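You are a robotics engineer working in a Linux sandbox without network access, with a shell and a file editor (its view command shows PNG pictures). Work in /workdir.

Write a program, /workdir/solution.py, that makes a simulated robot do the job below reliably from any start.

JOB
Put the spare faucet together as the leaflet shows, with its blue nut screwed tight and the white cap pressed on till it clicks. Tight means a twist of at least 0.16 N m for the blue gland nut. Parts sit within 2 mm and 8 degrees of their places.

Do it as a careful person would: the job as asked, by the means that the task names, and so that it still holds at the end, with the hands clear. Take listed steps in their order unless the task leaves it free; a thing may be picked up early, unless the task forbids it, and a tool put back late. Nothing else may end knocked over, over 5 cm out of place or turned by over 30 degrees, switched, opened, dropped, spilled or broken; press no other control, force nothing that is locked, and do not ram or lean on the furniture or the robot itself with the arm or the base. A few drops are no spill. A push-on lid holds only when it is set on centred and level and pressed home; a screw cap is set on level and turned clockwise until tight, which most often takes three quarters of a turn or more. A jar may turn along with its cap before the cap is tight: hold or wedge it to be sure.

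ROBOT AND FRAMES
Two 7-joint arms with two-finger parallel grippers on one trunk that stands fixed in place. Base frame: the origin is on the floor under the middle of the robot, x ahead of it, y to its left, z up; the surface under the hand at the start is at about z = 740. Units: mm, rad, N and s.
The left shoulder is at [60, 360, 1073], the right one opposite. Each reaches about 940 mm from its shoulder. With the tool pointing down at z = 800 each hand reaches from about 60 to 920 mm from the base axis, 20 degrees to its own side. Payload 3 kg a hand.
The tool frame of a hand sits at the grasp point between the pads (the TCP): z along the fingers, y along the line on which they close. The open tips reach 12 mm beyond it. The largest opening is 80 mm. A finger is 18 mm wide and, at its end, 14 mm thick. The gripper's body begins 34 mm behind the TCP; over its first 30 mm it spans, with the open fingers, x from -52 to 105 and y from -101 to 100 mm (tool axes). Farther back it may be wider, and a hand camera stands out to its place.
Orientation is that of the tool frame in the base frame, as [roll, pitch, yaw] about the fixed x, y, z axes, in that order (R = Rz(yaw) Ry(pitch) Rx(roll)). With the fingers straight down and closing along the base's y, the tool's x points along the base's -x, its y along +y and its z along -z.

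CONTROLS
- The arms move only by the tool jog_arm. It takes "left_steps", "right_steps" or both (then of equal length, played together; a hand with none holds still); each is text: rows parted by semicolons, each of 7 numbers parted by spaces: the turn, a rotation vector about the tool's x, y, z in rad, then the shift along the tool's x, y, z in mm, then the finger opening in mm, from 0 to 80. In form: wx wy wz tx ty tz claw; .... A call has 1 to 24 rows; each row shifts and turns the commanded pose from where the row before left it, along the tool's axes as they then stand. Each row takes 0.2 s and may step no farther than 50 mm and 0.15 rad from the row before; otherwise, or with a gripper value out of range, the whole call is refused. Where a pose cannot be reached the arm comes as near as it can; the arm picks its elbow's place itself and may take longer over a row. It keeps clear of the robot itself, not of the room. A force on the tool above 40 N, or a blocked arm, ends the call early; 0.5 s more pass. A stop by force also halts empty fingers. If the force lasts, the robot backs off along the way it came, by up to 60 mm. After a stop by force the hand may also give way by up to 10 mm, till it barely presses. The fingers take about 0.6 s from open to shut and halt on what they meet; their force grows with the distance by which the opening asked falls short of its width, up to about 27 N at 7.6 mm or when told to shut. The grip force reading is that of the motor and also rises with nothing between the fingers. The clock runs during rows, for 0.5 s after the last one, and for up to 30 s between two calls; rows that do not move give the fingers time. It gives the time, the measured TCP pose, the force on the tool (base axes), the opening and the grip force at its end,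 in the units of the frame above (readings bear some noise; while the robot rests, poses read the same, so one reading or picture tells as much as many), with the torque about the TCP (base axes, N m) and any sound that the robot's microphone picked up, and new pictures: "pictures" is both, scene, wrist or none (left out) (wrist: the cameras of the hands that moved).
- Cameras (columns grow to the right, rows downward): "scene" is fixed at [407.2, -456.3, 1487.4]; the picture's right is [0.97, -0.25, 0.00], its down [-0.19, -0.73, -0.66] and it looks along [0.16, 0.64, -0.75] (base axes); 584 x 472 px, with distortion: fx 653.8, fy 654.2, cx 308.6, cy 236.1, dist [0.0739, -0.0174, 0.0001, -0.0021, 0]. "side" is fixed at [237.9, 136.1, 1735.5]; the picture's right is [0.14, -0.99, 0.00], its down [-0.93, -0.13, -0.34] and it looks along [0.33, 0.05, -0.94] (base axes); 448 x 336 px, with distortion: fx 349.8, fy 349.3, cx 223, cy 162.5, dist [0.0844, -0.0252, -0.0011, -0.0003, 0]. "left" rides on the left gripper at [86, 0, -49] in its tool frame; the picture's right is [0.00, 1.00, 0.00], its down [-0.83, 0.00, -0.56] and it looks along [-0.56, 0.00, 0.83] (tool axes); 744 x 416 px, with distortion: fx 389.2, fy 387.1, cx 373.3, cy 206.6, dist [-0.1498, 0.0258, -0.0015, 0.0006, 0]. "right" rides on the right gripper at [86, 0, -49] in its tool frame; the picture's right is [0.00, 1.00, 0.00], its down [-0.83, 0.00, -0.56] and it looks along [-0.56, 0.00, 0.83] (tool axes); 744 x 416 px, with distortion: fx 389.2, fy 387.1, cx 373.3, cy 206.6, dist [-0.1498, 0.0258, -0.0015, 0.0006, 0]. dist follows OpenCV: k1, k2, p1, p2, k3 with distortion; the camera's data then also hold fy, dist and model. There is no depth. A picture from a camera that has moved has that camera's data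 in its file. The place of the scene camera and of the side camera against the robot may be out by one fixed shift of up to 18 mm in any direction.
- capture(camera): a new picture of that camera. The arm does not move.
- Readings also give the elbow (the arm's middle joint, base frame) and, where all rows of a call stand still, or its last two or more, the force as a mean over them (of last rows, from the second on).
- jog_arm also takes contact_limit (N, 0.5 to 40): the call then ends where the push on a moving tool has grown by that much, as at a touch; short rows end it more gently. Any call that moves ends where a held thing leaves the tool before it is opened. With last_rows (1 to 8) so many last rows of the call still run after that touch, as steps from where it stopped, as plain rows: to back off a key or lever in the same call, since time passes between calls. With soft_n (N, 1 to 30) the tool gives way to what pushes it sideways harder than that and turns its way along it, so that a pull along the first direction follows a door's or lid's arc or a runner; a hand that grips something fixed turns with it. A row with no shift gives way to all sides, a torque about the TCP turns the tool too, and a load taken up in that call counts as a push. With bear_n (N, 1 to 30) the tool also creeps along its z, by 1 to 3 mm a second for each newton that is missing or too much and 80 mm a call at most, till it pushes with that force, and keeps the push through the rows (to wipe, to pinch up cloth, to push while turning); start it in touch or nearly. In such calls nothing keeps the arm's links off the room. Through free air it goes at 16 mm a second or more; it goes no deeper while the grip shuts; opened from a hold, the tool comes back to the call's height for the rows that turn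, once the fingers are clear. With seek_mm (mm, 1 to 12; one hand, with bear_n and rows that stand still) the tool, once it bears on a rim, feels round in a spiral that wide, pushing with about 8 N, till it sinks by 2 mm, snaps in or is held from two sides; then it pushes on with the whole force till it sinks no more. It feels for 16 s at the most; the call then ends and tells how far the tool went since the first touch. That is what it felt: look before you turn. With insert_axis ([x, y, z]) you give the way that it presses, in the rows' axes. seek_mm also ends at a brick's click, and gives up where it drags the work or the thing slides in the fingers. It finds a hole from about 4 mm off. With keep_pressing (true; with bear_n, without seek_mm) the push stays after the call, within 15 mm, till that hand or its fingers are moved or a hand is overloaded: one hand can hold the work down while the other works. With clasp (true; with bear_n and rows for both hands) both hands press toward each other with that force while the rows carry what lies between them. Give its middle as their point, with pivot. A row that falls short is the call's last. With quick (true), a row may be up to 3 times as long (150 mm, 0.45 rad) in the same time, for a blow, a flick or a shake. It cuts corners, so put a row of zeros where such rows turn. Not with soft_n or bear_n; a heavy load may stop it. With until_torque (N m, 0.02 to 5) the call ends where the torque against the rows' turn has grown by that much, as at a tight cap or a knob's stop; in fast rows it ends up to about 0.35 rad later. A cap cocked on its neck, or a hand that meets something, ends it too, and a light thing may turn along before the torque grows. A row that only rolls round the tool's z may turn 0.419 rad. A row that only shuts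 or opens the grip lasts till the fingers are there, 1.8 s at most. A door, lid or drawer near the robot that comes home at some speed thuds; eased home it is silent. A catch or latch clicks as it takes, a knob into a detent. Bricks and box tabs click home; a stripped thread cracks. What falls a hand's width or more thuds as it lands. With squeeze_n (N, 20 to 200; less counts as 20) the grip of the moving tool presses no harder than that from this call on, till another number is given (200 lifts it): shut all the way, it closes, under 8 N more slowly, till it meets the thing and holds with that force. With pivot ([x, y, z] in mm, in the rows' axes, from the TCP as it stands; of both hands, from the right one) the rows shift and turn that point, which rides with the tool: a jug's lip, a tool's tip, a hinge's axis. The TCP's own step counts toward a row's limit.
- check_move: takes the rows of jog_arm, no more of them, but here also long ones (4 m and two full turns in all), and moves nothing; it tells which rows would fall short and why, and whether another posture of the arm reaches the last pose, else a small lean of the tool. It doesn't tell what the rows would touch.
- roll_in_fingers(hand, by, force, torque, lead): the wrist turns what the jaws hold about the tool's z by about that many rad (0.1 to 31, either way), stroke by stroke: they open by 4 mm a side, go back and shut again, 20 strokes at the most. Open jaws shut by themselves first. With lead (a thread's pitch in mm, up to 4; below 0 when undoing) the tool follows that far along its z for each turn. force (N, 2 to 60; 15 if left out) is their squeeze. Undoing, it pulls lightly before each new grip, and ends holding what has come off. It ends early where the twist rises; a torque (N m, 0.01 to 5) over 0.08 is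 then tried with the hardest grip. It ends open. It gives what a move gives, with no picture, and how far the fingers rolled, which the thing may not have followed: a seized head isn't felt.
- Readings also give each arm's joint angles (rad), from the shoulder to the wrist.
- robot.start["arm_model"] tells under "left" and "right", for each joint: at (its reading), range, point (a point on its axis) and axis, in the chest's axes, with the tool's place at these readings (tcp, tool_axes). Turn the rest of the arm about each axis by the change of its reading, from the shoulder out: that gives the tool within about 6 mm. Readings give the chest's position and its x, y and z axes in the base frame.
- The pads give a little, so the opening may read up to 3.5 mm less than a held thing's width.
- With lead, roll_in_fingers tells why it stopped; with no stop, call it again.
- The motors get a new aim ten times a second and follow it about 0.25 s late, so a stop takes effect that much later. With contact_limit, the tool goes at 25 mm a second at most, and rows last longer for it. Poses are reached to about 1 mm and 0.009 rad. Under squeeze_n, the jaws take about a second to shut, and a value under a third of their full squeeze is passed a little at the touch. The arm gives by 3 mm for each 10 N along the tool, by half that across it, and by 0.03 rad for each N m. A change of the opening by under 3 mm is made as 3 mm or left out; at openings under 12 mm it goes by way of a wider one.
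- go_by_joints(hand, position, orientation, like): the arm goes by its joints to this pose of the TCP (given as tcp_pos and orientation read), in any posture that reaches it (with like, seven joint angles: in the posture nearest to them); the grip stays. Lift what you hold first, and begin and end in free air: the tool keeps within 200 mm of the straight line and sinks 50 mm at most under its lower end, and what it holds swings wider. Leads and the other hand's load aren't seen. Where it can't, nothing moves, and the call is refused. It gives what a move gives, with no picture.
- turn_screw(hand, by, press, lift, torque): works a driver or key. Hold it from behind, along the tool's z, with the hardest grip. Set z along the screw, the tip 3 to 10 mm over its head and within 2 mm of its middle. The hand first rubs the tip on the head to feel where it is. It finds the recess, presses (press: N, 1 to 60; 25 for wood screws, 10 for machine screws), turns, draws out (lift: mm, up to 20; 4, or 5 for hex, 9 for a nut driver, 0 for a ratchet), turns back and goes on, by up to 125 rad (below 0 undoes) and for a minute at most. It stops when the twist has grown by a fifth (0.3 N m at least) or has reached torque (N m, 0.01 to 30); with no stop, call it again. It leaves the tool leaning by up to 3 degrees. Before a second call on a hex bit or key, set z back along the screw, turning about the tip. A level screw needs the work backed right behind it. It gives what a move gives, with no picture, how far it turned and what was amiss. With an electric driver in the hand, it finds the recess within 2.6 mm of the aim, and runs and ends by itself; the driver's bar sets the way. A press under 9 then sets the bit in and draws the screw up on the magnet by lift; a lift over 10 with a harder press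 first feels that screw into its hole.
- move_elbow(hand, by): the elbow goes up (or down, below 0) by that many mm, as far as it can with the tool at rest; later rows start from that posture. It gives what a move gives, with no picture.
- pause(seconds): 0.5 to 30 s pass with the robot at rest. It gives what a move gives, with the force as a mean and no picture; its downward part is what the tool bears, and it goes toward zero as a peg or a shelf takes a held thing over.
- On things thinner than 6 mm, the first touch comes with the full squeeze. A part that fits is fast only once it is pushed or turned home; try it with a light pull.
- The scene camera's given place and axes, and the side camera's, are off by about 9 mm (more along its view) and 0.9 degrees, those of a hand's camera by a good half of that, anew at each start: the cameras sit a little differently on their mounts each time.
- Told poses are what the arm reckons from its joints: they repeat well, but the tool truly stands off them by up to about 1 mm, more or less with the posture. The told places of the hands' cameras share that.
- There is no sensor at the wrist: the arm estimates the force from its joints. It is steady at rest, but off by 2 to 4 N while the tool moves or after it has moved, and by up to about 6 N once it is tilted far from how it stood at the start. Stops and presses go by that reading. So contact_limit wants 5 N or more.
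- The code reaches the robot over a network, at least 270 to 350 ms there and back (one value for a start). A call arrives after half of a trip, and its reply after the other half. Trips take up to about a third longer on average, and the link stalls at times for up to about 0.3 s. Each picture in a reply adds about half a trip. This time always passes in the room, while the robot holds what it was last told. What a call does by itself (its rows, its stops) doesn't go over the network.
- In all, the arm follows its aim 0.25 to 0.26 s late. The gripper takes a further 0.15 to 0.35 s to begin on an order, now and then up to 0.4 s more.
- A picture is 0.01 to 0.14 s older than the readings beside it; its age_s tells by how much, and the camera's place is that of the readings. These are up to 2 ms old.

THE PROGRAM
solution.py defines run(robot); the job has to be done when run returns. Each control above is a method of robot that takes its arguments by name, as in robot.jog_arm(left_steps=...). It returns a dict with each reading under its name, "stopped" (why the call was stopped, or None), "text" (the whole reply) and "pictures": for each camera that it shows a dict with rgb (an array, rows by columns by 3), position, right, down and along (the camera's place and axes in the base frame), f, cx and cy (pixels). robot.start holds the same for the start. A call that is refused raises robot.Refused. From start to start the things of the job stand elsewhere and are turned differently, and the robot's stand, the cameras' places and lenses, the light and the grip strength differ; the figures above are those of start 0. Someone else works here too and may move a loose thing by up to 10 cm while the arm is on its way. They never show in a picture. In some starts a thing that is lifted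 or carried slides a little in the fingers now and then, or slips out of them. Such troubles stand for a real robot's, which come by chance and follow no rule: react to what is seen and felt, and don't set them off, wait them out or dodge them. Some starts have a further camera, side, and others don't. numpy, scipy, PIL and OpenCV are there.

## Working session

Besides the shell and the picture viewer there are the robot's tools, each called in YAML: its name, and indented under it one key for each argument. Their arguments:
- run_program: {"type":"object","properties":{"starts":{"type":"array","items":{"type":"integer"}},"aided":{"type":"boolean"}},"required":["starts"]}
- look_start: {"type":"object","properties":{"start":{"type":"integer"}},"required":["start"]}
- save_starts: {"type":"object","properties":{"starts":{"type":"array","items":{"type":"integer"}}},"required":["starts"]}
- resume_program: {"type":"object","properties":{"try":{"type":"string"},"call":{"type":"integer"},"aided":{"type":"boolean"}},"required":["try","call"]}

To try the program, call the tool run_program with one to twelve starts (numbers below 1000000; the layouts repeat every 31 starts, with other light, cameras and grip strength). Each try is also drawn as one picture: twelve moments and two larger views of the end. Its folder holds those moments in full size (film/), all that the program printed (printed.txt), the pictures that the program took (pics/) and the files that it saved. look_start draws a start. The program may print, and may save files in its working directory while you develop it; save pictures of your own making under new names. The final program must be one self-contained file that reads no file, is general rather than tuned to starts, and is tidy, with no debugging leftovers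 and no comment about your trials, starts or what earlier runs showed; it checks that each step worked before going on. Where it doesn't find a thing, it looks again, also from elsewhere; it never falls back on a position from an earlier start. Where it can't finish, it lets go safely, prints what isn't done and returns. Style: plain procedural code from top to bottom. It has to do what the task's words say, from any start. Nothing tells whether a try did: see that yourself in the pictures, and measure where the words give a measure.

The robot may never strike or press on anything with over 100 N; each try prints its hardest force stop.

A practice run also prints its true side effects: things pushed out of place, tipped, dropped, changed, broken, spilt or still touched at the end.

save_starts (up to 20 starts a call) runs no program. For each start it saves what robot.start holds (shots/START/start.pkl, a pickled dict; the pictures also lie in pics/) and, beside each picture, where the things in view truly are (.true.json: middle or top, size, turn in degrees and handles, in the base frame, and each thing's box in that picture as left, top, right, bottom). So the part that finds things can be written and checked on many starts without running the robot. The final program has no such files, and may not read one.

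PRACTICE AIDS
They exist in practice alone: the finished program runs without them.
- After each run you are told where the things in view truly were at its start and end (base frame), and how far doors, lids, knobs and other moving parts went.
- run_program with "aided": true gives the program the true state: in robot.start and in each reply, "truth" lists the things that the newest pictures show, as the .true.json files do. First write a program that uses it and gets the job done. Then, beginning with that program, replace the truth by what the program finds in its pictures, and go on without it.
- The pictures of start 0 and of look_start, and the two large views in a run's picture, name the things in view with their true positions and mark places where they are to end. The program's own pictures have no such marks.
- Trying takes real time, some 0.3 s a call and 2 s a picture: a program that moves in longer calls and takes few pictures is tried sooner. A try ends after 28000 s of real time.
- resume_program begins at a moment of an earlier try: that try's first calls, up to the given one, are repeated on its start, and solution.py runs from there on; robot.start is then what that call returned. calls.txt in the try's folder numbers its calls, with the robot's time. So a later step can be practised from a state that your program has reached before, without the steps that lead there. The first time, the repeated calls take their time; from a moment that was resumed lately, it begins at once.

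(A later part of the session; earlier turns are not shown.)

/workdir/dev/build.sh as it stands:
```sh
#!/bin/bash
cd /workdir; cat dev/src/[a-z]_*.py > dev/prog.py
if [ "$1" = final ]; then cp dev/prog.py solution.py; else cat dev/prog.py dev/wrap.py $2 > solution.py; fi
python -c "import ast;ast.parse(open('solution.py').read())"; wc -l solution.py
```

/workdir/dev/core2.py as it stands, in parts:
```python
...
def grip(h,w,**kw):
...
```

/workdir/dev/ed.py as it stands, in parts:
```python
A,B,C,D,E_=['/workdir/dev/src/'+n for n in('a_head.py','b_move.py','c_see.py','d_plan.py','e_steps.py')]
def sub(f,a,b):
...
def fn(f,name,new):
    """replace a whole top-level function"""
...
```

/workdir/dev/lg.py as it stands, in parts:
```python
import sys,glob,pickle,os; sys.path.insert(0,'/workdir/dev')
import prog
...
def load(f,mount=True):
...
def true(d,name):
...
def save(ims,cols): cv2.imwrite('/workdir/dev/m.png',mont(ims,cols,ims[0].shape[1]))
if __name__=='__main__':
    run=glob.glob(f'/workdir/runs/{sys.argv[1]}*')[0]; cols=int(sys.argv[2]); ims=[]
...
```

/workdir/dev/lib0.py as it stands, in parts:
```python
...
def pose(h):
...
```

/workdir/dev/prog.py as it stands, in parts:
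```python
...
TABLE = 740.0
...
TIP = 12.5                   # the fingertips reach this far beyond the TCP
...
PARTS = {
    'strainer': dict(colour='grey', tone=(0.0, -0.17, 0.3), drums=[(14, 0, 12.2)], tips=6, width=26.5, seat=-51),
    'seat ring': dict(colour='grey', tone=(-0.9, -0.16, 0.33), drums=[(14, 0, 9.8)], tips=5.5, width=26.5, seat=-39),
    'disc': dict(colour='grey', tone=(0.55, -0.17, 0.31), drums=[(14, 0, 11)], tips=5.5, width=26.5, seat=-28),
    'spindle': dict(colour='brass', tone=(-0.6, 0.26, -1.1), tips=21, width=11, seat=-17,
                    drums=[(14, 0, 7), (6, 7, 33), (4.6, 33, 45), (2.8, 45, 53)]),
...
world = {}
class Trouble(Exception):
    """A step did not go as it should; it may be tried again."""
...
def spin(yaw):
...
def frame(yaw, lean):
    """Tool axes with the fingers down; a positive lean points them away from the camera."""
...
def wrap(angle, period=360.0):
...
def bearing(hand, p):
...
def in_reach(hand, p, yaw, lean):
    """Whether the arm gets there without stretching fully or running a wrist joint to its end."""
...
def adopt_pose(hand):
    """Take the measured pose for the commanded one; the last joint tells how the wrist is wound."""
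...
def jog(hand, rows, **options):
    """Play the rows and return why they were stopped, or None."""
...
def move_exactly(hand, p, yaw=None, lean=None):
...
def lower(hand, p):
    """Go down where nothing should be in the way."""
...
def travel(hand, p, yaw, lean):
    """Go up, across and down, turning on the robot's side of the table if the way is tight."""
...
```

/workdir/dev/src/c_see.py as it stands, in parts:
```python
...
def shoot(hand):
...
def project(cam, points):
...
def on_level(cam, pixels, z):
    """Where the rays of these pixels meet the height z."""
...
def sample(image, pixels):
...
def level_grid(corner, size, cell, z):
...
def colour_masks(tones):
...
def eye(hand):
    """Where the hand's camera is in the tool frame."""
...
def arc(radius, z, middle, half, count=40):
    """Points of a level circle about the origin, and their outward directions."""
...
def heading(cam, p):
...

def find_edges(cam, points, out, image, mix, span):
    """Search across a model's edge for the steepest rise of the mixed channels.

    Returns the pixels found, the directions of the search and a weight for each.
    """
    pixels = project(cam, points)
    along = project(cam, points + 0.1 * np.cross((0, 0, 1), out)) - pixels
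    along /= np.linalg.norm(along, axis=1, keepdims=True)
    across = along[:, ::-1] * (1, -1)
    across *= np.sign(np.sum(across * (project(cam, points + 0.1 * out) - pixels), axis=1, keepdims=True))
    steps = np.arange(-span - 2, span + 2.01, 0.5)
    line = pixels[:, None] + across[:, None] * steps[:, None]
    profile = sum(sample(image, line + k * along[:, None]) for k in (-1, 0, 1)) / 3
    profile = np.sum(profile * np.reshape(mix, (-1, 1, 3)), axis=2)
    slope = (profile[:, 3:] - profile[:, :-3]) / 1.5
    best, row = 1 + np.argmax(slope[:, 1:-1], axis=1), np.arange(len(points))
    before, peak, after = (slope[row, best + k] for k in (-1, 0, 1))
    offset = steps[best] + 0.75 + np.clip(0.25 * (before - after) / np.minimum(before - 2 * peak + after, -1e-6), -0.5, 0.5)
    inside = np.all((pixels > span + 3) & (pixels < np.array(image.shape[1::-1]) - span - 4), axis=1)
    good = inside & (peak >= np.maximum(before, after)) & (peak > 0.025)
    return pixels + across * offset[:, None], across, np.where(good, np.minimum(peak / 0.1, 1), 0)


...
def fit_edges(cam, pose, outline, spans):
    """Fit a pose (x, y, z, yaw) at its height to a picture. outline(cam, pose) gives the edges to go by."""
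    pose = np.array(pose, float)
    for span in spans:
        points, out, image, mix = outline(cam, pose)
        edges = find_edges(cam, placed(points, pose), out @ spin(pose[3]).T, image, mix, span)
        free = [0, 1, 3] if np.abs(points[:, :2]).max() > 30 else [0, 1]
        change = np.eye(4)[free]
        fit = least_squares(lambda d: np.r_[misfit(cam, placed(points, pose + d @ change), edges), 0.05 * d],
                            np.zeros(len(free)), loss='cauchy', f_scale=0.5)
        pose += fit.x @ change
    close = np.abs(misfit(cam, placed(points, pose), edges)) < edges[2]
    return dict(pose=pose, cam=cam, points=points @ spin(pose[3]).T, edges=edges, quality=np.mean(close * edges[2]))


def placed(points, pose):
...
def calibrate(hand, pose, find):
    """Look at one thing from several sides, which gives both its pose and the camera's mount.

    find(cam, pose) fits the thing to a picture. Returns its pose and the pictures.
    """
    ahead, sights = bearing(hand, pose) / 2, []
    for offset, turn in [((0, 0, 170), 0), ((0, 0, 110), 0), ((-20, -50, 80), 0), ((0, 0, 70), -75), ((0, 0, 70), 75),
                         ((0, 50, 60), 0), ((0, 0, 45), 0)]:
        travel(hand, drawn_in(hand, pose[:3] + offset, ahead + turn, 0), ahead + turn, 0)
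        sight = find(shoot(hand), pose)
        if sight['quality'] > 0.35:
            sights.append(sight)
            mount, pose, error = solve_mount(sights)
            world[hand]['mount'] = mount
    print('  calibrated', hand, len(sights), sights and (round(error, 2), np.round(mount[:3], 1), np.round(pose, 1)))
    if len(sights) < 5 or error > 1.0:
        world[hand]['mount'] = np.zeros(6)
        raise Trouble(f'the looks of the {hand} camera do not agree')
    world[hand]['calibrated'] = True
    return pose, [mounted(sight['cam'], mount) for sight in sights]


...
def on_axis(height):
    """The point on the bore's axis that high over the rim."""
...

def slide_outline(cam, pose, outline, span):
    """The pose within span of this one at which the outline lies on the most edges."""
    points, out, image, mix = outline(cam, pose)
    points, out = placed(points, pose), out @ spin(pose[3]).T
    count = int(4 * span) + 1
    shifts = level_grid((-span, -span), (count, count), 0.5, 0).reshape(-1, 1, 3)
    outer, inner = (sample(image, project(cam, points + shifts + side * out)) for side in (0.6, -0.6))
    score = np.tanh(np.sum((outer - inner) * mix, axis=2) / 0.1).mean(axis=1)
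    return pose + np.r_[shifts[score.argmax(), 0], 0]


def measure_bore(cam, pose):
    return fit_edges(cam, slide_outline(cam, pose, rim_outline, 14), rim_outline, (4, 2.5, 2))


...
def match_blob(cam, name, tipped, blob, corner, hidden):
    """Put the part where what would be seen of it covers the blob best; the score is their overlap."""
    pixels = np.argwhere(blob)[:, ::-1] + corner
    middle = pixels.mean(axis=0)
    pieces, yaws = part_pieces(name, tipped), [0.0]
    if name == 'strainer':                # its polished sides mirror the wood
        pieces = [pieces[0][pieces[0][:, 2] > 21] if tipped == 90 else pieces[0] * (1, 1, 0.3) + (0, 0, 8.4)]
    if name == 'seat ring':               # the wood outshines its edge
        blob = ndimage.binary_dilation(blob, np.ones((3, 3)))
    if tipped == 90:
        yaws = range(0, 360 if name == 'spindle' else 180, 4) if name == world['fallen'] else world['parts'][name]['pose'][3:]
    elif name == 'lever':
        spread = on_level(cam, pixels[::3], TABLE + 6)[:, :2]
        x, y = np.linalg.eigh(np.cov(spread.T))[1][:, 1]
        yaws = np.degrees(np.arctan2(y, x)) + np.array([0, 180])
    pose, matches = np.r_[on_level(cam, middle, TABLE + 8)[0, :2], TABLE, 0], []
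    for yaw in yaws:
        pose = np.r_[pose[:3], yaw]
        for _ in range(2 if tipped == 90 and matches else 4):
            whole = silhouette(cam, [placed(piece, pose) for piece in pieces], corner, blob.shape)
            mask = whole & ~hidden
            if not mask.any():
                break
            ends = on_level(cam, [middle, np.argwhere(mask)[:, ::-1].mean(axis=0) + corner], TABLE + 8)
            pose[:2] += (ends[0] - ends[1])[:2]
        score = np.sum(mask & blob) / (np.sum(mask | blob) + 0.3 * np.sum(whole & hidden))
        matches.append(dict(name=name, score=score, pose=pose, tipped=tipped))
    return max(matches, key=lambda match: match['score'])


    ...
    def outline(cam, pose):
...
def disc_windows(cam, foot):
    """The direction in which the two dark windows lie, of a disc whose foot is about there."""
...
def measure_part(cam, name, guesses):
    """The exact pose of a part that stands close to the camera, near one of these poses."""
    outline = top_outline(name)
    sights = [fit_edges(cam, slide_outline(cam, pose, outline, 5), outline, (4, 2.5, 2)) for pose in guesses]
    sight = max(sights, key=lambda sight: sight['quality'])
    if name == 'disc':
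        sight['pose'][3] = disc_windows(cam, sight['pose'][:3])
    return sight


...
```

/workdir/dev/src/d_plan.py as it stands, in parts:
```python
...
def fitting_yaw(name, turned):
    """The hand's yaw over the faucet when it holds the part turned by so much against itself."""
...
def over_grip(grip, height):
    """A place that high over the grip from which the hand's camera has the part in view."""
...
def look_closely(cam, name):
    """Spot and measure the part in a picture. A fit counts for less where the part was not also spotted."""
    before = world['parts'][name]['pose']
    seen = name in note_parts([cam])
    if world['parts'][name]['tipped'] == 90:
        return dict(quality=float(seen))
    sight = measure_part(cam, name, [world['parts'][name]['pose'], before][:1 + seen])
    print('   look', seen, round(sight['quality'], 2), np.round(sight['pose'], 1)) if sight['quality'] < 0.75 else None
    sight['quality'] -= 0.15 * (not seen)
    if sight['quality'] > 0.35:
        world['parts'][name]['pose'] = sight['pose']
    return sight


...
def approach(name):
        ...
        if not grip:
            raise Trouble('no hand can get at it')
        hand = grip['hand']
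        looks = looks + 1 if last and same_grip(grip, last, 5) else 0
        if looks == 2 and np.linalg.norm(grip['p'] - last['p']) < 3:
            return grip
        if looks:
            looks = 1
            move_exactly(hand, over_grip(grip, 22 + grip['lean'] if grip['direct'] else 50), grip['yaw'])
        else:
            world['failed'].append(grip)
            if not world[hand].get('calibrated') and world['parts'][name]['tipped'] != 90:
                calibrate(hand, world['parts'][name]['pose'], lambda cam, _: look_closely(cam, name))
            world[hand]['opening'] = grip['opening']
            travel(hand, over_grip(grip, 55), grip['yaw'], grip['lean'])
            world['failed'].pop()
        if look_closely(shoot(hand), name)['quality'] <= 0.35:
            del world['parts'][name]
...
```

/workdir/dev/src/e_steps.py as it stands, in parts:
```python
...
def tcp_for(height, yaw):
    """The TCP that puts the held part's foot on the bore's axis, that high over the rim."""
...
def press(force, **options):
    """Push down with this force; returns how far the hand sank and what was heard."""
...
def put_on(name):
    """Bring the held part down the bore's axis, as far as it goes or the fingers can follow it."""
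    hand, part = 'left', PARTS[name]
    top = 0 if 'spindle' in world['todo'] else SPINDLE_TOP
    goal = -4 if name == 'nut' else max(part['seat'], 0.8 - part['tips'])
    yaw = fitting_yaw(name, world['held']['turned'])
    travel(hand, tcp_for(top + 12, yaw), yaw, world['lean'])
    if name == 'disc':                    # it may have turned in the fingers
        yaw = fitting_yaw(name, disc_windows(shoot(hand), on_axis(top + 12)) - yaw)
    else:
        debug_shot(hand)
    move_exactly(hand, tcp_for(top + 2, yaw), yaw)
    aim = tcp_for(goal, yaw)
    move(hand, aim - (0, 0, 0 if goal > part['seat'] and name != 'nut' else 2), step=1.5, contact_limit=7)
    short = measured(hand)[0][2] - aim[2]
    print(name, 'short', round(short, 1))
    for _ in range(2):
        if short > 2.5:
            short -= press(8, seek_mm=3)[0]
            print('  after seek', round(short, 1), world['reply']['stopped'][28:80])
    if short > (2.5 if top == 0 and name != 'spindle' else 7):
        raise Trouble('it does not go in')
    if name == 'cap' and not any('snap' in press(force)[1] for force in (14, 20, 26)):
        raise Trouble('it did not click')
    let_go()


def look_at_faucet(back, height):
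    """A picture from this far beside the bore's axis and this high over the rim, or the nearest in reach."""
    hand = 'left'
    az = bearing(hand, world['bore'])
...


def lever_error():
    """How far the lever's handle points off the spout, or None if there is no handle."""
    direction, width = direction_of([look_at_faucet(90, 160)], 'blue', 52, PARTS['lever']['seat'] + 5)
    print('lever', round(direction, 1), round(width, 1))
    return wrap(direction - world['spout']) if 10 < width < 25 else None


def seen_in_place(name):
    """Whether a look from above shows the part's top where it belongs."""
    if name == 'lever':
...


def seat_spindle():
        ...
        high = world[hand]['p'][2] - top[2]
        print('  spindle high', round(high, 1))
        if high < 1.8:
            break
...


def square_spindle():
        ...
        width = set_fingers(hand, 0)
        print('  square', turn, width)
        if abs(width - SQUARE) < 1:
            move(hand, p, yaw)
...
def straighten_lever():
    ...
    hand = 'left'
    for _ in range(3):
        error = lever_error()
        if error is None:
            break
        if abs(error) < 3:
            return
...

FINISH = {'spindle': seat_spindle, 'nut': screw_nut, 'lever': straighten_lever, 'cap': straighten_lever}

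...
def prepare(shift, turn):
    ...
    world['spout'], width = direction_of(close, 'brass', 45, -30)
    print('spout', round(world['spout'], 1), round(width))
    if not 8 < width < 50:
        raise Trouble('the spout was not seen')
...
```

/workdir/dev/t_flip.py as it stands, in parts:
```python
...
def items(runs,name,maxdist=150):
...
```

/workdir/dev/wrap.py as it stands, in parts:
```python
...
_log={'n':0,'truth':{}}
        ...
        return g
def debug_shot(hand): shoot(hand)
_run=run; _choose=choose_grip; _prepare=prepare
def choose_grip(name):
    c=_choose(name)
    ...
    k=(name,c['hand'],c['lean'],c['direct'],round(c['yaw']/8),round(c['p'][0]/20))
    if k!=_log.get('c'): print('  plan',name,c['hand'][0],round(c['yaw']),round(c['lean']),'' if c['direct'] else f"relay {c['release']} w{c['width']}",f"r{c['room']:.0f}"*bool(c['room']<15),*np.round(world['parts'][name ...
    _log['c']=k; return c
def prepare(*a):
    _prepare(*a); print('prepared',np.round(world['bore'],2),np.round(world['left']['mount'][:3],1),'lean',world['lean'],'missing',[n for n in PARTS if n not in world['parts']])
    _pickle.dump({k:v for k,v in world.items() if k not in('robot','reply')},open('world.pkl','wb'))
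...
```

resume_program:
  try: "040_start266"
  call: 168
  aided: true

```text
start 266: the program ran to its end; ended at 339 s after 71 calls; force stops 0; side effects: none; picture: runs/041_start266/film.png
truly, at the start (base frame, mm): steel strainer cup middle [567.0, 297.0, 746.0], turned 49.0 degrees; black seat ring middle [751.0, 191.0, 745.0], turned -114.0 degrees; white valve disc middle [657.0, 6.0, 745.0], turned 52.0 degrees; brass spindle middle [553.0, -236.0, 766.0], turned 14.0 degrees; red packing ring middle [621.0, 85.0, 745.0], turned 60.0 degrees; blue faucet lever middle [806.0, -79.0, 746.0], turned 97.0 degrees; blue gland nut middle [673.0, -68.0, 748.0], turned 35.0 degrees; white lever cap middle [814.0, 168.0, 746.0], turned 89.0 degrees; fan wheel middle [620.0, -460.0, 761.0], turned -90.0 degrees
truly, at the end (base frame, mm): steel strainer cup middle [720.0, 70.0, 800.0], turned 76.0 degrees; black seat ring middle [720.0, 70.0, 811.0], turned -38.0 degrees; white valve disc middle [720.0, 71.0, 822.0], turned 112.0 degrees; brass spindle middle [553.0, -236.0, 766.0], turned 14.0 degrees; red packing ring middle [621.0, 85.0, 745.0], turned 60.0 degrees; blue faucet lever middle [806.0, -79.0, 746.0], turned 97.0 degrees; blue gland nut middle [673.0, -68.0, 748.0], turned 35.0 degrees; white lever cap middle [814.0, 168.0, 746.0], turned 89.0 degrees; faucet leaflet middle [952.0, 173.0, 873.0], turned -91.0 degrees; fan wheel middle [620.0, -460.0, 761.0], turned -90.0 degrees
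windows 88.9 true (95.0, [720.0, 71.0, 822.0], 0)
touched True [  0.4  -0.5 -17.2] [-1.5, -1.7, 2.5]
turned 10 4 -17.4 10.1 [  0.3   0.  -17.5] [-0.5, -1.0, 3.9]
windows -89.3 true (103.0, [720.0, 71.0, 822.0], 0)
touched False [  0.2  -0.5 -17.3] [-1.3, 0.4, 5.7]
turned -10 8 -17.4 -10.0 [  0.7  -0.9 -17.6] [-1.2, -0.3, 6.1]
windows -86.2 true (97.0, [720.0, 71.0, 822.0], 0)
touched False [  0.3  -0.  -17.2] [0.2, -0.9, 4.4]
turned -5 6 -17.3 -4.9 [  0.3  -0.4 -17.4] [-0.8, -0.3, 5.0]
windows -86.0 true (92.0, [720.0, 71.0, 822.0], 0)
touched True [  0.2   0.1 -17.2] [-0.2, -0.9, 2.7]
turned 5 6 -17.3 4.8 [ -0.2  -0.4 -17.4] [-1.5, 0.3, 4.9]
windows -89.2 true (96.0, [720.0, 70.0, 822.0], 0)
touched False [ -0.5  -0.3 -17.3] [-0.9, -0.9, 3.2]
turned 20 6 -17.5 20.2 [ -0.   -0.2 -17.6] [-0.4, 1.0, 5.8]
windows 83.5 true (112.0, [720.0, 71.0, 822.0], 0)
END None elbow (271, 292.5) q7 0.74 cpu 2 pics 12 todo ['disc', 'spindle', 'packing ring', 'nut', 'lever', 'cap']
```

```bash
cd /workdir; cat > dev/t_win.py <<'EOF'
import sys; sys.path.insert(0,'/workdir/dev')
from lg import *
def cases(runs,tags):
    for r in runs:
        for f in sorted(glob.glob(f'/workdir/runs/{r}*/p*_disc_*.pkl')):
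            if not any(t in f for t in tags): continue
            d=load(f); t=true(d,'disc')
            if not t or t['tilt']>8: continue
            d['f']=f.split('runs/')[1]; d['t']=t; d['foot']=np.r_[t['centre'][:2],t['centre'][2]-5.5]
            if 'look_at' in f: d['foot']=on_axis(-28)
            if 'put_on' in f: d['foot']=on_axis(12)
            yield d
if __name__=='__main__':
    ims=[]
    for d in cases(sys.argv[1].split(','),sys.argv[2].split(',')):
        g=placed(level_grid((-17,-17),(170,170),0.2,11),np.r_[d['foot'],d['t']['yaw']])
        im=sample(d['rgb'],project(d['cam'],g))[:,:,::-1]; im=np.ascontiguousarray((255*(im/255)**0.7).astype(np.uint8))
        for r in (5,10,14): cv2.circle(im,(85,85),5*r,(0,0,255),1) if len(ims)%4==0 else None
        cv2.putText(im,d['f'][9:12]+' %.1f'%wrap(disc_windows(d['cam'],d['foot'])-d['t']['yaw'],180),(2,12),0,0.45,(255,0,0)); ims.append(im)
    save(ims,11)
EOF
python dev/t_win.py 033,034,035,040,041 look_at,put_on
```

```text
(no output)
```

View /workdir/dev/m.png

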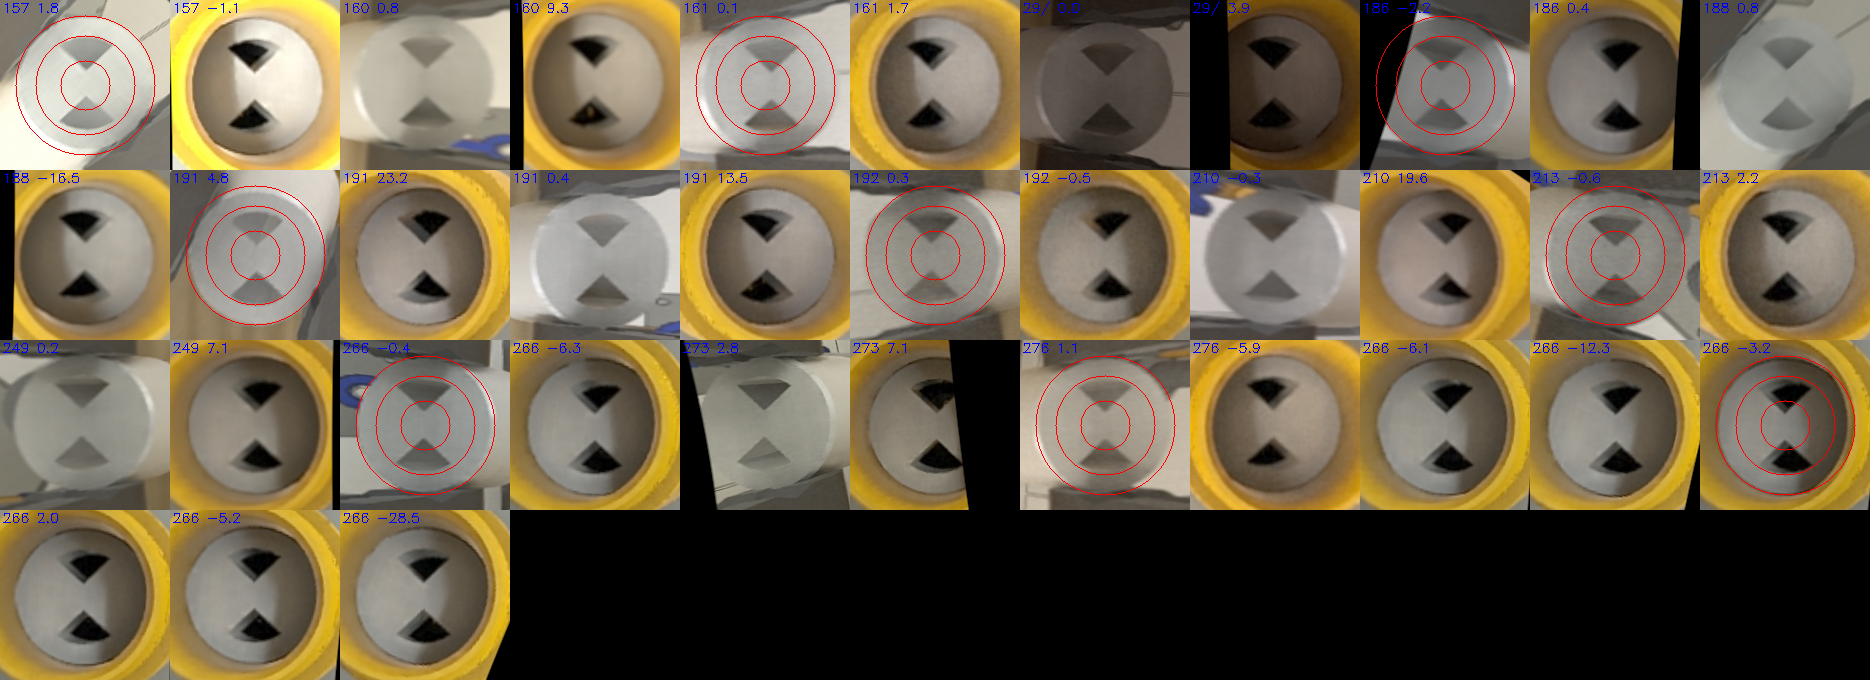

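```bash
cd /workdir; cat > /tmp/e5.py <<'EOF'
import sys; sys.path.insert(0,'/workdir/dev')
from ed import *
fn(C,'slide_outline','''
def slide_outline(cam, pose, outline, span):
    """The pose within span of this one at which the outline lies on the most edges, and its score."""
    points, out, image, mix = outline(cam, pose)
    points, out = placed(points, pose), out @ spin(pose[3]).T
    count = int(4 * span) + 1
    shifts = level_grid((-span, -span), (count, count), 0.5, 0).reshape(-1, 1, 3)
    outer, inner = (sample(image, project(cam, points + shifts + side * out)) for side in (0.6, -0.6))
    score = np.tanh(np.sum((outer - inner) * mix, axis=2) / 0.1).mean(axis=1)
    return pose + np.r_[shifts[score.argmax(), 0], 0], score.max()
''')
sub(C,"slide_outline(cam, pose, rim_outline, 14), rim_outline","slide_outline(cam, pose, rim_outline, 14)[0], rim_outline")
sub(C,"slide_outline(cam, pose, outline, 5), outline","slide_outline(cam, pose, outline, 5)[0], outline")
sub(C,"free = [0, 1, 3] if np.abs(points[:, :2]).max() > 30 else [0, 1]","free = [0, 1, 3] if np.ptp(np.hypot(*points.T[:2])) > 3 else [0, 1]")
fn(C,'disc_windows','''
def windows_outline(cam, pose):
    """The edges of the disc's two wedge-shaped windows, which are darker than its top."""
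    edges = [arc(9.7, 11, 0, 24, 8)]
    for side in (-1, 1):
        along, out = spin(44 * side).T[:2]
        edges.append((np.linspace(1.5, 6, 8)[:, None] * along + (3.3, 0, 11), [side * out] * 8))
    points, out = (np.vstack([*half, *(np.array(half) @ spin(180))]) for half in zip(*edges))
    return points, out, cam['tones'], (1, 0, 0)


def disc_windows(cam, foot):
    """The direction of the windows of a disc whose foot is about there."""
    slides = [slide_outline(cam, np.r_[foot, yaw], windows_outline, 3) for yaw in range(0, 180, 4)]
    return fit_edges(cam, max(slides, key=lambda slide: slide[1])[0], windows_outline, (2, 1.5))['pose'][3]
''')
EOF
python /tmp/e5.py; dev/build.sh; cat > /tmp/t.py <<'EOF'
import sys; sys.path.insert(0,'/workdir/dev')
from t_win import *
import time
for tag in ('look_at','put_on','approach'):
    t=time.time(); e=[]
    for d in cases('033,034,035,040,041'.split(','),[tag]):
        if tag=='approach':
            if np.linalg.norm(d['foot'][:2]-d['arm']['p'][:2])>30: continue
            e.append(wrap(measure_part(d['cam'],'disc',[np.r_[d['foot'][:2],TABLE,0]])['pose'][3]-d['t']['yaw'],180))
        else: e.append(wrap(disc_windows(d['cam'],d['foot'])-d['t']['yaw'],180))
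    print(tag,np.round(e,1),round((time.time()-t)/len(e),2))
EOF
python /tmp/t.py
```

```text
1344 solution.py
look_at [-0.1  2.6  4.6  0.9  0.4  3.4  4.3  4.   4.9  3.7 -5.  -4.2 -1.7  5.5
  4.4  1.3  0.9  1.   1.1  2.2 -5. ] 0.09
put_on [ 1.1 -5.1  0.9 -6.2 -5.4 -5.6 -6.3  5.2 -5.5 -5.2 -5.7 -5.6 -6.4  6.1
 -4.9] 0.09
approach [ 0.3  0.8  5.3  5.9  3.9  4.5  0.9  1.1 -3.6 -4.  -5.1 -5.6 -4.1 -4.7
 -5.  -5.1  6.4  5.8 -5.5  5.4  4.3  0.7  5.3  4.9  0.5 -3.3  5.1  6.2
  6.3  5.1  5.4 -3.3  4.5  3.9  4.2  5.7  6.2  4.9  5.2 -5.1 -5.4 -3.8
 -4.6  5.9  5.9  5.9  4.7  5.3  5.6  1.   4.1 -4.5  4.7] 0.1
```

```bash
cd /workdir; cat > /tmp/t.py <<'EOF'
import sys; sys.path.insert(0,'/workdir/dev')
from t_win import *
ims=[]
for d in list(cases('035,040'.split(','),['approach','look_at']))[::4][:8]:
    if 'approach' in d['f']: d['foot']=measure_part(d['cam'],'disc',[np.r_[d['foot'][:2],TABLE,0]])['pose'][:3]
    g=placed(level_grid((-15,-15),(450,450),1/15,11),np.r_[d['foot'],d['t']['yaw']])
    im=sample(d['rgb'],project(d['cam'],g))[:,:,::-1]; im=np.ascontiguousarray((255*(im/255)**0.7).astype(np.uint8))
    for p in windows_outline(d['cam'],None)[0]: cv2.circle(im,(int(15*(p[1]+15)),int(15*(p[0]+15))),2,(0,0,255),-1)
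    ims.append(im)
save(ims,4)
EOF
python /tmp/t.py
```

```text
(no output)
```

View /workdir/dev/m.png

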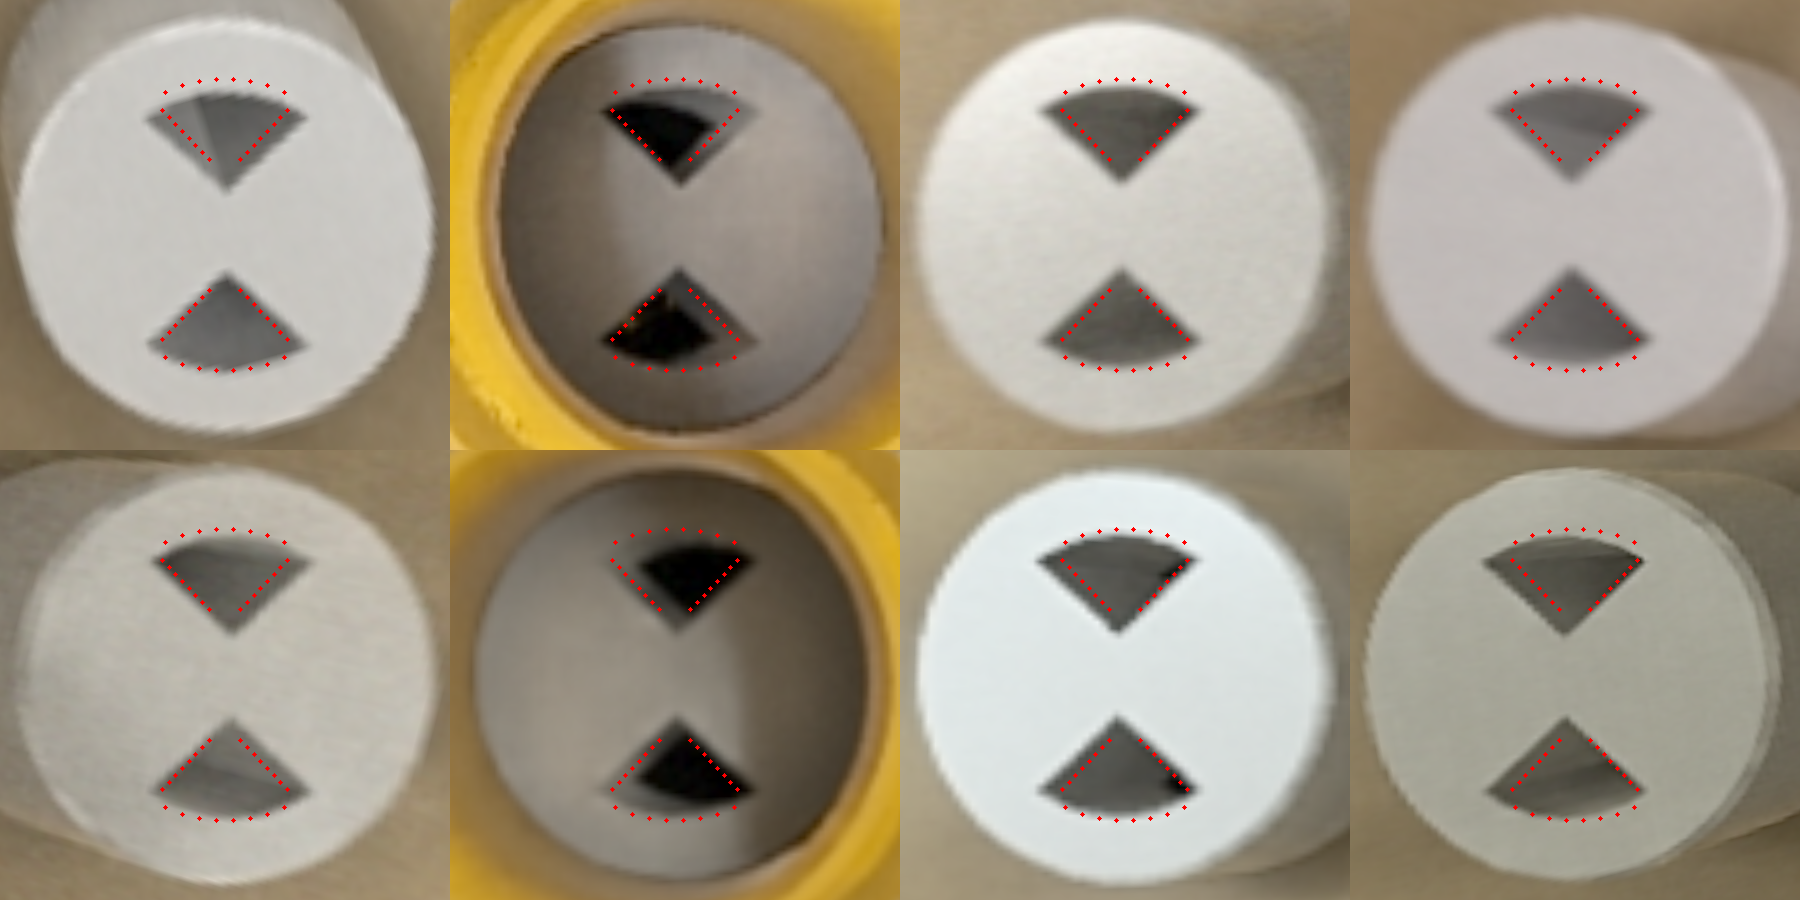

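```bash
cd /workdir; python - <<'EOF'
import sys; sys.path.insert(0,'/workdir/dev')
from ed import *
sub(C,"arc(9.7, 11, 0, 24, 8)","arc(9.3, 11, 0, 26, 8)")
sub(C,"spin(44 * side)","spin(47 * side)")
sub(C,"np.linspace(1.5, 6, 8)[:, None] * along + (3.3, 0, 11)","np.linspace(1, 6, 8)[:, None] * along + (2.7, 0, 11)")
EOF
dev/build.sh; cat > /tmp/t.py <<'EOF'
import sys; sys.path.insert(0,'/workdir/dev')
from t_win import *
import time
for tag in ('look_at','put_on','approach'):
    t=time.time(); e=[]
    for d in cases('033,034,035,040,041'.split(','),[tag]):
        if tag=='approach':
            if np.linalg.norm(d['foot'][:2]-d['arm']['p'][:2])>30: continue
            e.append(wrap(measure_part(d['cam'],'disc',[np.r_[d['foot'][:2],TABLE,0]])['pose'][3]-d['t']['yaw'],180))
        else: e.append(wrap(disc_windows(d['cam'],d['foot'])-d['t']['yaw'],180))
    print(tag,np.round(e,1),round((time.time()-t)/len(e),2))
EOF
python /tmp/t.py
```

```text
1344 solution.py
look_at [ 0.5 -3.1  0.4  1.  -5.9 -4.3 -0.5 -0.6  1.  -0.8 -0.3 -8.3  0.1  4.5
  0.7 -0.1  0.2  0.4  0.4  0.2  0.1] 0.11
put_on [-0.4  0.  -0.1 -0.4  0.2  0.2 -0.4  0.1 -0.2 -0.1  0.2 -0.  -0.5 -0.
  0.7] 0.09
approach [-0.7 -1.2  0.2  0.4 -0.3 -0.2 -2.9 -3.4 -0.8  0.4 -0.4 -0.2 -0.7 -0.2
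 -0.   0.3  0.4  0.5  0.2  0.6  1.1 -2.8  0.5  1.2 -3.1  0.8  1.3  0.4
  0.5  0.2  0.1  0.4  0.8  1.4  0.5  0.5  0.5  0.1  0.2 -0.6 -0.3 -0.5
  0.1  0.4  0.4  0.3  0.4  0.5  0.3  0.3 -0.4 -0.2  0. ] 0.1
```

```bash
cd /workdir; cat > /tmp/t.py <<'EOF'
import sys; sys.path.insert(0,'/workdir/dev')
from t_win import *
def mom(cam,foot,pc):
    grid=level_grid((-11,-11),(89,89),0.25,11); grid=grid[np.hypot(grid[...,0],grid[...,1])<11]
    light=sample(cam['tones'],project(cam,grid+foot))[:,0]
    x,y=np.linalg.eigh(np.cov(grid[light<np.percentile(light,pc),:2].T))[1][:,1]
    return np.degrees(np.arctan2(y,x))
np.set_printoptions(linewidth=200)
for tag in ('look_at','approach'):
    e=[]
    for d in cases('033,034,035,040,041'.split(','),[tag]):
        foot=d['foot']
        if tag=='approach':
            if np.linalg.norm(d['foot'][:2]-d['arm']['p'][:2])>30: continue
            foot=measure_part(d['cam'],'disc',[np.r_[d['foot'][:2],TABLE,0]])['pose'][:3]
        e.append([wrap(mom(d['cam'],foot,pc)-d['t']['yaw'],180) for pc in (8,11,14,17)])
    e=np.array(e); print(tag); print(np.round(e.T,1) if tag=='look_at' else (np.round(e.std(axis=0),1),np.round(np.abs(e).max(axis=0),1)))
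EOF
python /tmp/t.py
```

```text
look_at
[[ 1.1 -0.   0.4  0.3  0.2  0.3  0.   0.3  0.6 -0.2 -0.3 -0.4 -0.   2.1  0.2  0.1  0.7  0.7  0.4  0.4  1. ]
 [ 0.8  0.1  0.5  0.8  0.5  0.3  0.4  0.3  0.8  0.2 -0.4 -0.6  0.3  1.9  0.3  0.1  0.8  0.5  0.3  0.3  0.9]
 [ 0.6  0.3  1.2  0.8  0.4  0.2  2.   1.1  0.3 -3.7 -1.2 -0.4 -0.6  2.9  0.4  0.6  0.7  0.6  0.5  0.4  1. ]
 [ 1.2 -3.3  0.8  0.7  1.2  1.5  0.9 -0.7  0.3 -2.9 -0.7 -2.7 -1.4  3.6 -0.6  3.4  2.1  1.2  1.4  0.5  4.7]]
approach
(array([2.9, 2.7, 2.1, 1.2]), array([6.9, 9.8, 7.2, 3.8]))
```

```bash
cd /workdir; cat > /tmp/e6.py <<'EOF'
import sys; sys.path.insert(0,'/workdir/dev')
from ed import *
fn(C,'windows_outline','')
fn(C,'disc_windows','''
def disc_windows(cam, foot, percent):
    """The direction in which a disc's two windows lie; they make up the darkest percent of its middle."""
    grid = level_grid((-11, -11), (89, 89), 0.25, 11)
    grid = grid[np.hypot(grid[..., 0], grid[..., 1]) < 11]
    light = sample(cam['tones'], project(cam, grid + foot))[:, 0]
    return long_axis(grid[light <= np.percentile(light, percent)])
''')
sub(C,"disc_windows(cam, sight['pose'][:3])","disc_windows(cam, sight['pose'][:3], 17)")
sub(C,"""        spread = on_level(cam, pixels[::3], TABLE + 6)[:, :2]
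        x, y = np.linalg.eigh(np.cov(spread.T))[1][:, 1]
        yaws = np.degrees(np.arctan2(y, x)) + np.array([0, 180])
""","""        yaws = long_axis(on_level(cam, pixels[::3], TABLE + 6)) + np.array([0, 180])
""")
sub(C,'''def find_edges(''','''def long_axis(points):
    x, y = np.linalg.eigh(np.cov(points[:, :2].T))[1][:, 1]
    return np.degrees(np.arctan2(y, x))


def find_edges(''')
sub(C,"lies on the most edges, and its score.","lies on the most edges.")
sub(C,"0], score.max()\n","0]\n")
sub(C,"rim_outline, 14)[0]","rim_outline, 14)"); sub(C,"outline, 5)[0]","outline, 5)")
sub(C,"if np.ptp(np.hypot(*points.T[:2])) > 3 else","if np.abs(points[:, :2]).max() > 30 else")
sub(D,"""            move_exactly(hand, over_grip(grip, 22 + grip['lean'] if grip['direct'] else 50), grip['yaw'])
""","""            low = 22 + grip['lean'] + max(0, world[hand]['mount'][2])
            move_exactly(hand, over_grip(grip, low if grip['direct'] else 50), grip['yaw'])
""")
sub(E_,"""    if name == 'disc':                    # it may have turned in the fingers
        yaw = fitting_yaw(name, disc_windows(shoot(hand), on_axis(top + 12)) - yaw)
    else:
        debug_shot(hand)
    move_exactly(hand, tcp_for(top + 2, yaw), yaw)
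""","""    debug_shot(hand)
    move_exactly(hand, tcp_for(top + 2, yaw))
""")
fn(E_,'look_at_faucet','''
def look_at_faucet(back, height, turn=0):
    """A picture from this far beside the bore's axis and this high over the rim, or the nearest in reach."""
    hand = 'left'
    az = bearing(hand, world['bore'])
    for nearer, yaw in itertools.product(range(0, 200, 4), (turn, az + 45, az + 80)):
        p = on_axis(height) - spin(yaw) @ (back, 0, 0) - frame(yaw, 0) @ eye(hand) - spin(az) @ (nearer, 0, 0)
        if in_reach(hand, p, yaw, 0):
            travel(hand, p, yaw, 0)
            return shoot(hand)
    raise Trouble('the faucet is out of reach')
''')
fn(E_,'seen_in_place','''
def shows_top(cam, name):
    """Whether the picture of the faucet shows the part's top where it belongs."""
    part, away = PARTS[name], heading(cam, world['bore'])
    radius, _, top = part['drums'][0]
    if name == 'strainer':
        points = np.vstack([arc(r, 1.5, away, 80)[0] for r in (3, 5, 7)])
    else:
        points = arc(0.8 * radius, top, away + 180 * (part['seat'] > -15), 70)[0]
    tones = sample(cam['tones'], project(cam, points + on_axis(part['seat'])))
    rim = sample(cam['tones'], project(cam, arc(16.3, 0, away, 110)[0] + world['bore']))
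    light = tones[:, 0] - np.median(rim[:, 0])
    matches = {'strainer': light > -1.25, 'seat ring': light < -1.2, 'disc': light > -0.8}
    share = np.mean(matches.get(name, colour_masks(tones)[part['colour']]))
    print('  seen', name, round(share, 2), np.round(np.median(light), 2)) if share < 0.9 else None
    return share > 0.6


def seen_in_place(name):
    if name == 'lever':
        return lever_error() is not None
    view = (30, 125) if PARTS[name]['seat'] < -15 else (60, 140)
    return any(shows_top(look_at_faucet(*view, turn), name) for turn in (0, -50))


def align_disc():
    """Turn the disc in the bore under one finger, until its windows lie across the spout."""
    hand, finger, top = 'left', np.array([0, -22, TIP]), PARTS['disc']['seat'] + 11
    for allowed in (3, 3, 4, 5, 6):
        windows = disc_windows(look_at_faucet(30, 125), on_axis(PARTS['disc']['seat']), 9)
        error = wrap(windows - world['spout'] - 90, 180)
        print('  disc', round(error, 1))
        if abs(error) < allowed:
            return
        world[hand]['opening'] = 30
        yaw = bearing(hand, world['bore']) + 20
        p = on_axis(top) - frame(yaw, world['lean']) @ finger
        travel(hand, p + (0, 0, 25), yaw, world['lean'])
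        lower(hand, p + (0, 0, 3))
        press(6)
        twist = world[hand]['axes'].T @ (0, 0, -np.radians(np.clip(1.2 * error, -40, 40)) / 6)
        jog(hand, [[*twist, 0, 0, 0]] * 6, bear_n=6, pivot=finger.tolist())
        adopt_pose(hand)
    raise Trouble('its windows do not lie across the spout')
''')
sub(E_,"FINISH = {'spindle'","FINISH = {'disc': align_disc, 'spindle'")
sub(E_,"""    for _ in range(3):
        error = lever_error()""","""    for allowed in (3, 4, 6):
        error = lever_error()""")
sub(E_,"if abs(error) < 3:","if abs(error) < allowed:")
sub(E_,"    print(name, 'short', round(short, 1))\n","    print(name, 'short', round(short, 1)) if abs(short) > 1.5 else None\n")
sub(E_,"    print('lever', round(direction, 1), round(width, 1))\n","    print('lever', round(direction, 1), round(width, 1)) if abs(direction) < 178 or not 14 < width < 19 else None\n")
sub(E_,"        print('  spindle high', round(high, 1))\n","        print('  spindle high', round(high, 1)) if not -1.6 < high < 0 else None\n")
sub(E_,"        print('  square', turn, width)\n","")
sub(E_,"    print('spout', round(world['spout'], 1), round(width))\n","")
sub(C,"    print('  calibrated', hand, len(sights), sights and (round(error, 2), np.round(mount[:3], 1), np.round(pose, 1)))\n","    print('  calibrated', hand, len(sights), sights and round(error, 2), sights and np.round(mount[:3], 1))\n")
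sub(D,"if sight['quality'] < 0.75 else None","if sight['quality'] < 0.55 else None")
s=open('/workdir/dev/wrap.py').read()
s=s.replace("""    if k!=_log.get('c'): print(""","""    k=(name,c['hand'],c['lean'],c['direct'],round(c['yaw']/25),round(c['p'][0]/50))
    if k!=_log.get('c') and (not c['direct'] or c['room']<8): print(""")
s=s.replace("print('prepared',np.round(world['bore'],2),np.round(world['left']['mount'][:3],1),","print('prepared',np.round(world['bore'][:2],1),round(world['spout'],1),")
open('/workdir/dev/wrap.py','w').write(s)
EOF
python /tmp/e6.py; dev/build.sh; cat > /tmp/t.py <<'EOF'
import sys; sys.path.insert(0,'/workdir/dev')
from lg import *
import builtins
order=list(PARTS); res={}
class S: pass
for f in sorted(glob.glob('/workdir/runs/0[34]*/p*look_at_faucet.pkl')):
    if '041' in f[:20] or '040_start273' in f: continue
    d=load(f); n=d['name']
    if n in ('lever',): continue
    t=true(d,n)
    if not t or abs(t['centre'][0]-world['bore'][0])>3: continue
    for m in order[order.index(n):order.index(n)+2]:
        if m=='lever': continue
        prog.print=lambda *a:None
        res.setdefault((n,m),[]).append(int(shows_top(d['cam'],m)))
for k,v in res.items(): print(k,sum(v),len(v))
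EOF
python /tmp/t.py
```

```text
1358 solution.py
('strainer', 'strainer') 18 18
('strainer', 'seat ring') 1 18
('seat ring', 'seat ring') 18 18
('seat ring', 'disc') 0 18
('disc', 'disc') 17 17
('disc', 'spindle') 0 17
('spindle', 'spindle') 17 17
('spindle', 'packing ring') 0 17
('packing ring', 'packing ring') 16 16
('packing ring', 'nut') 0 16
('nut', 'nut') 14 14
('cap', 'cap') 30 30
```

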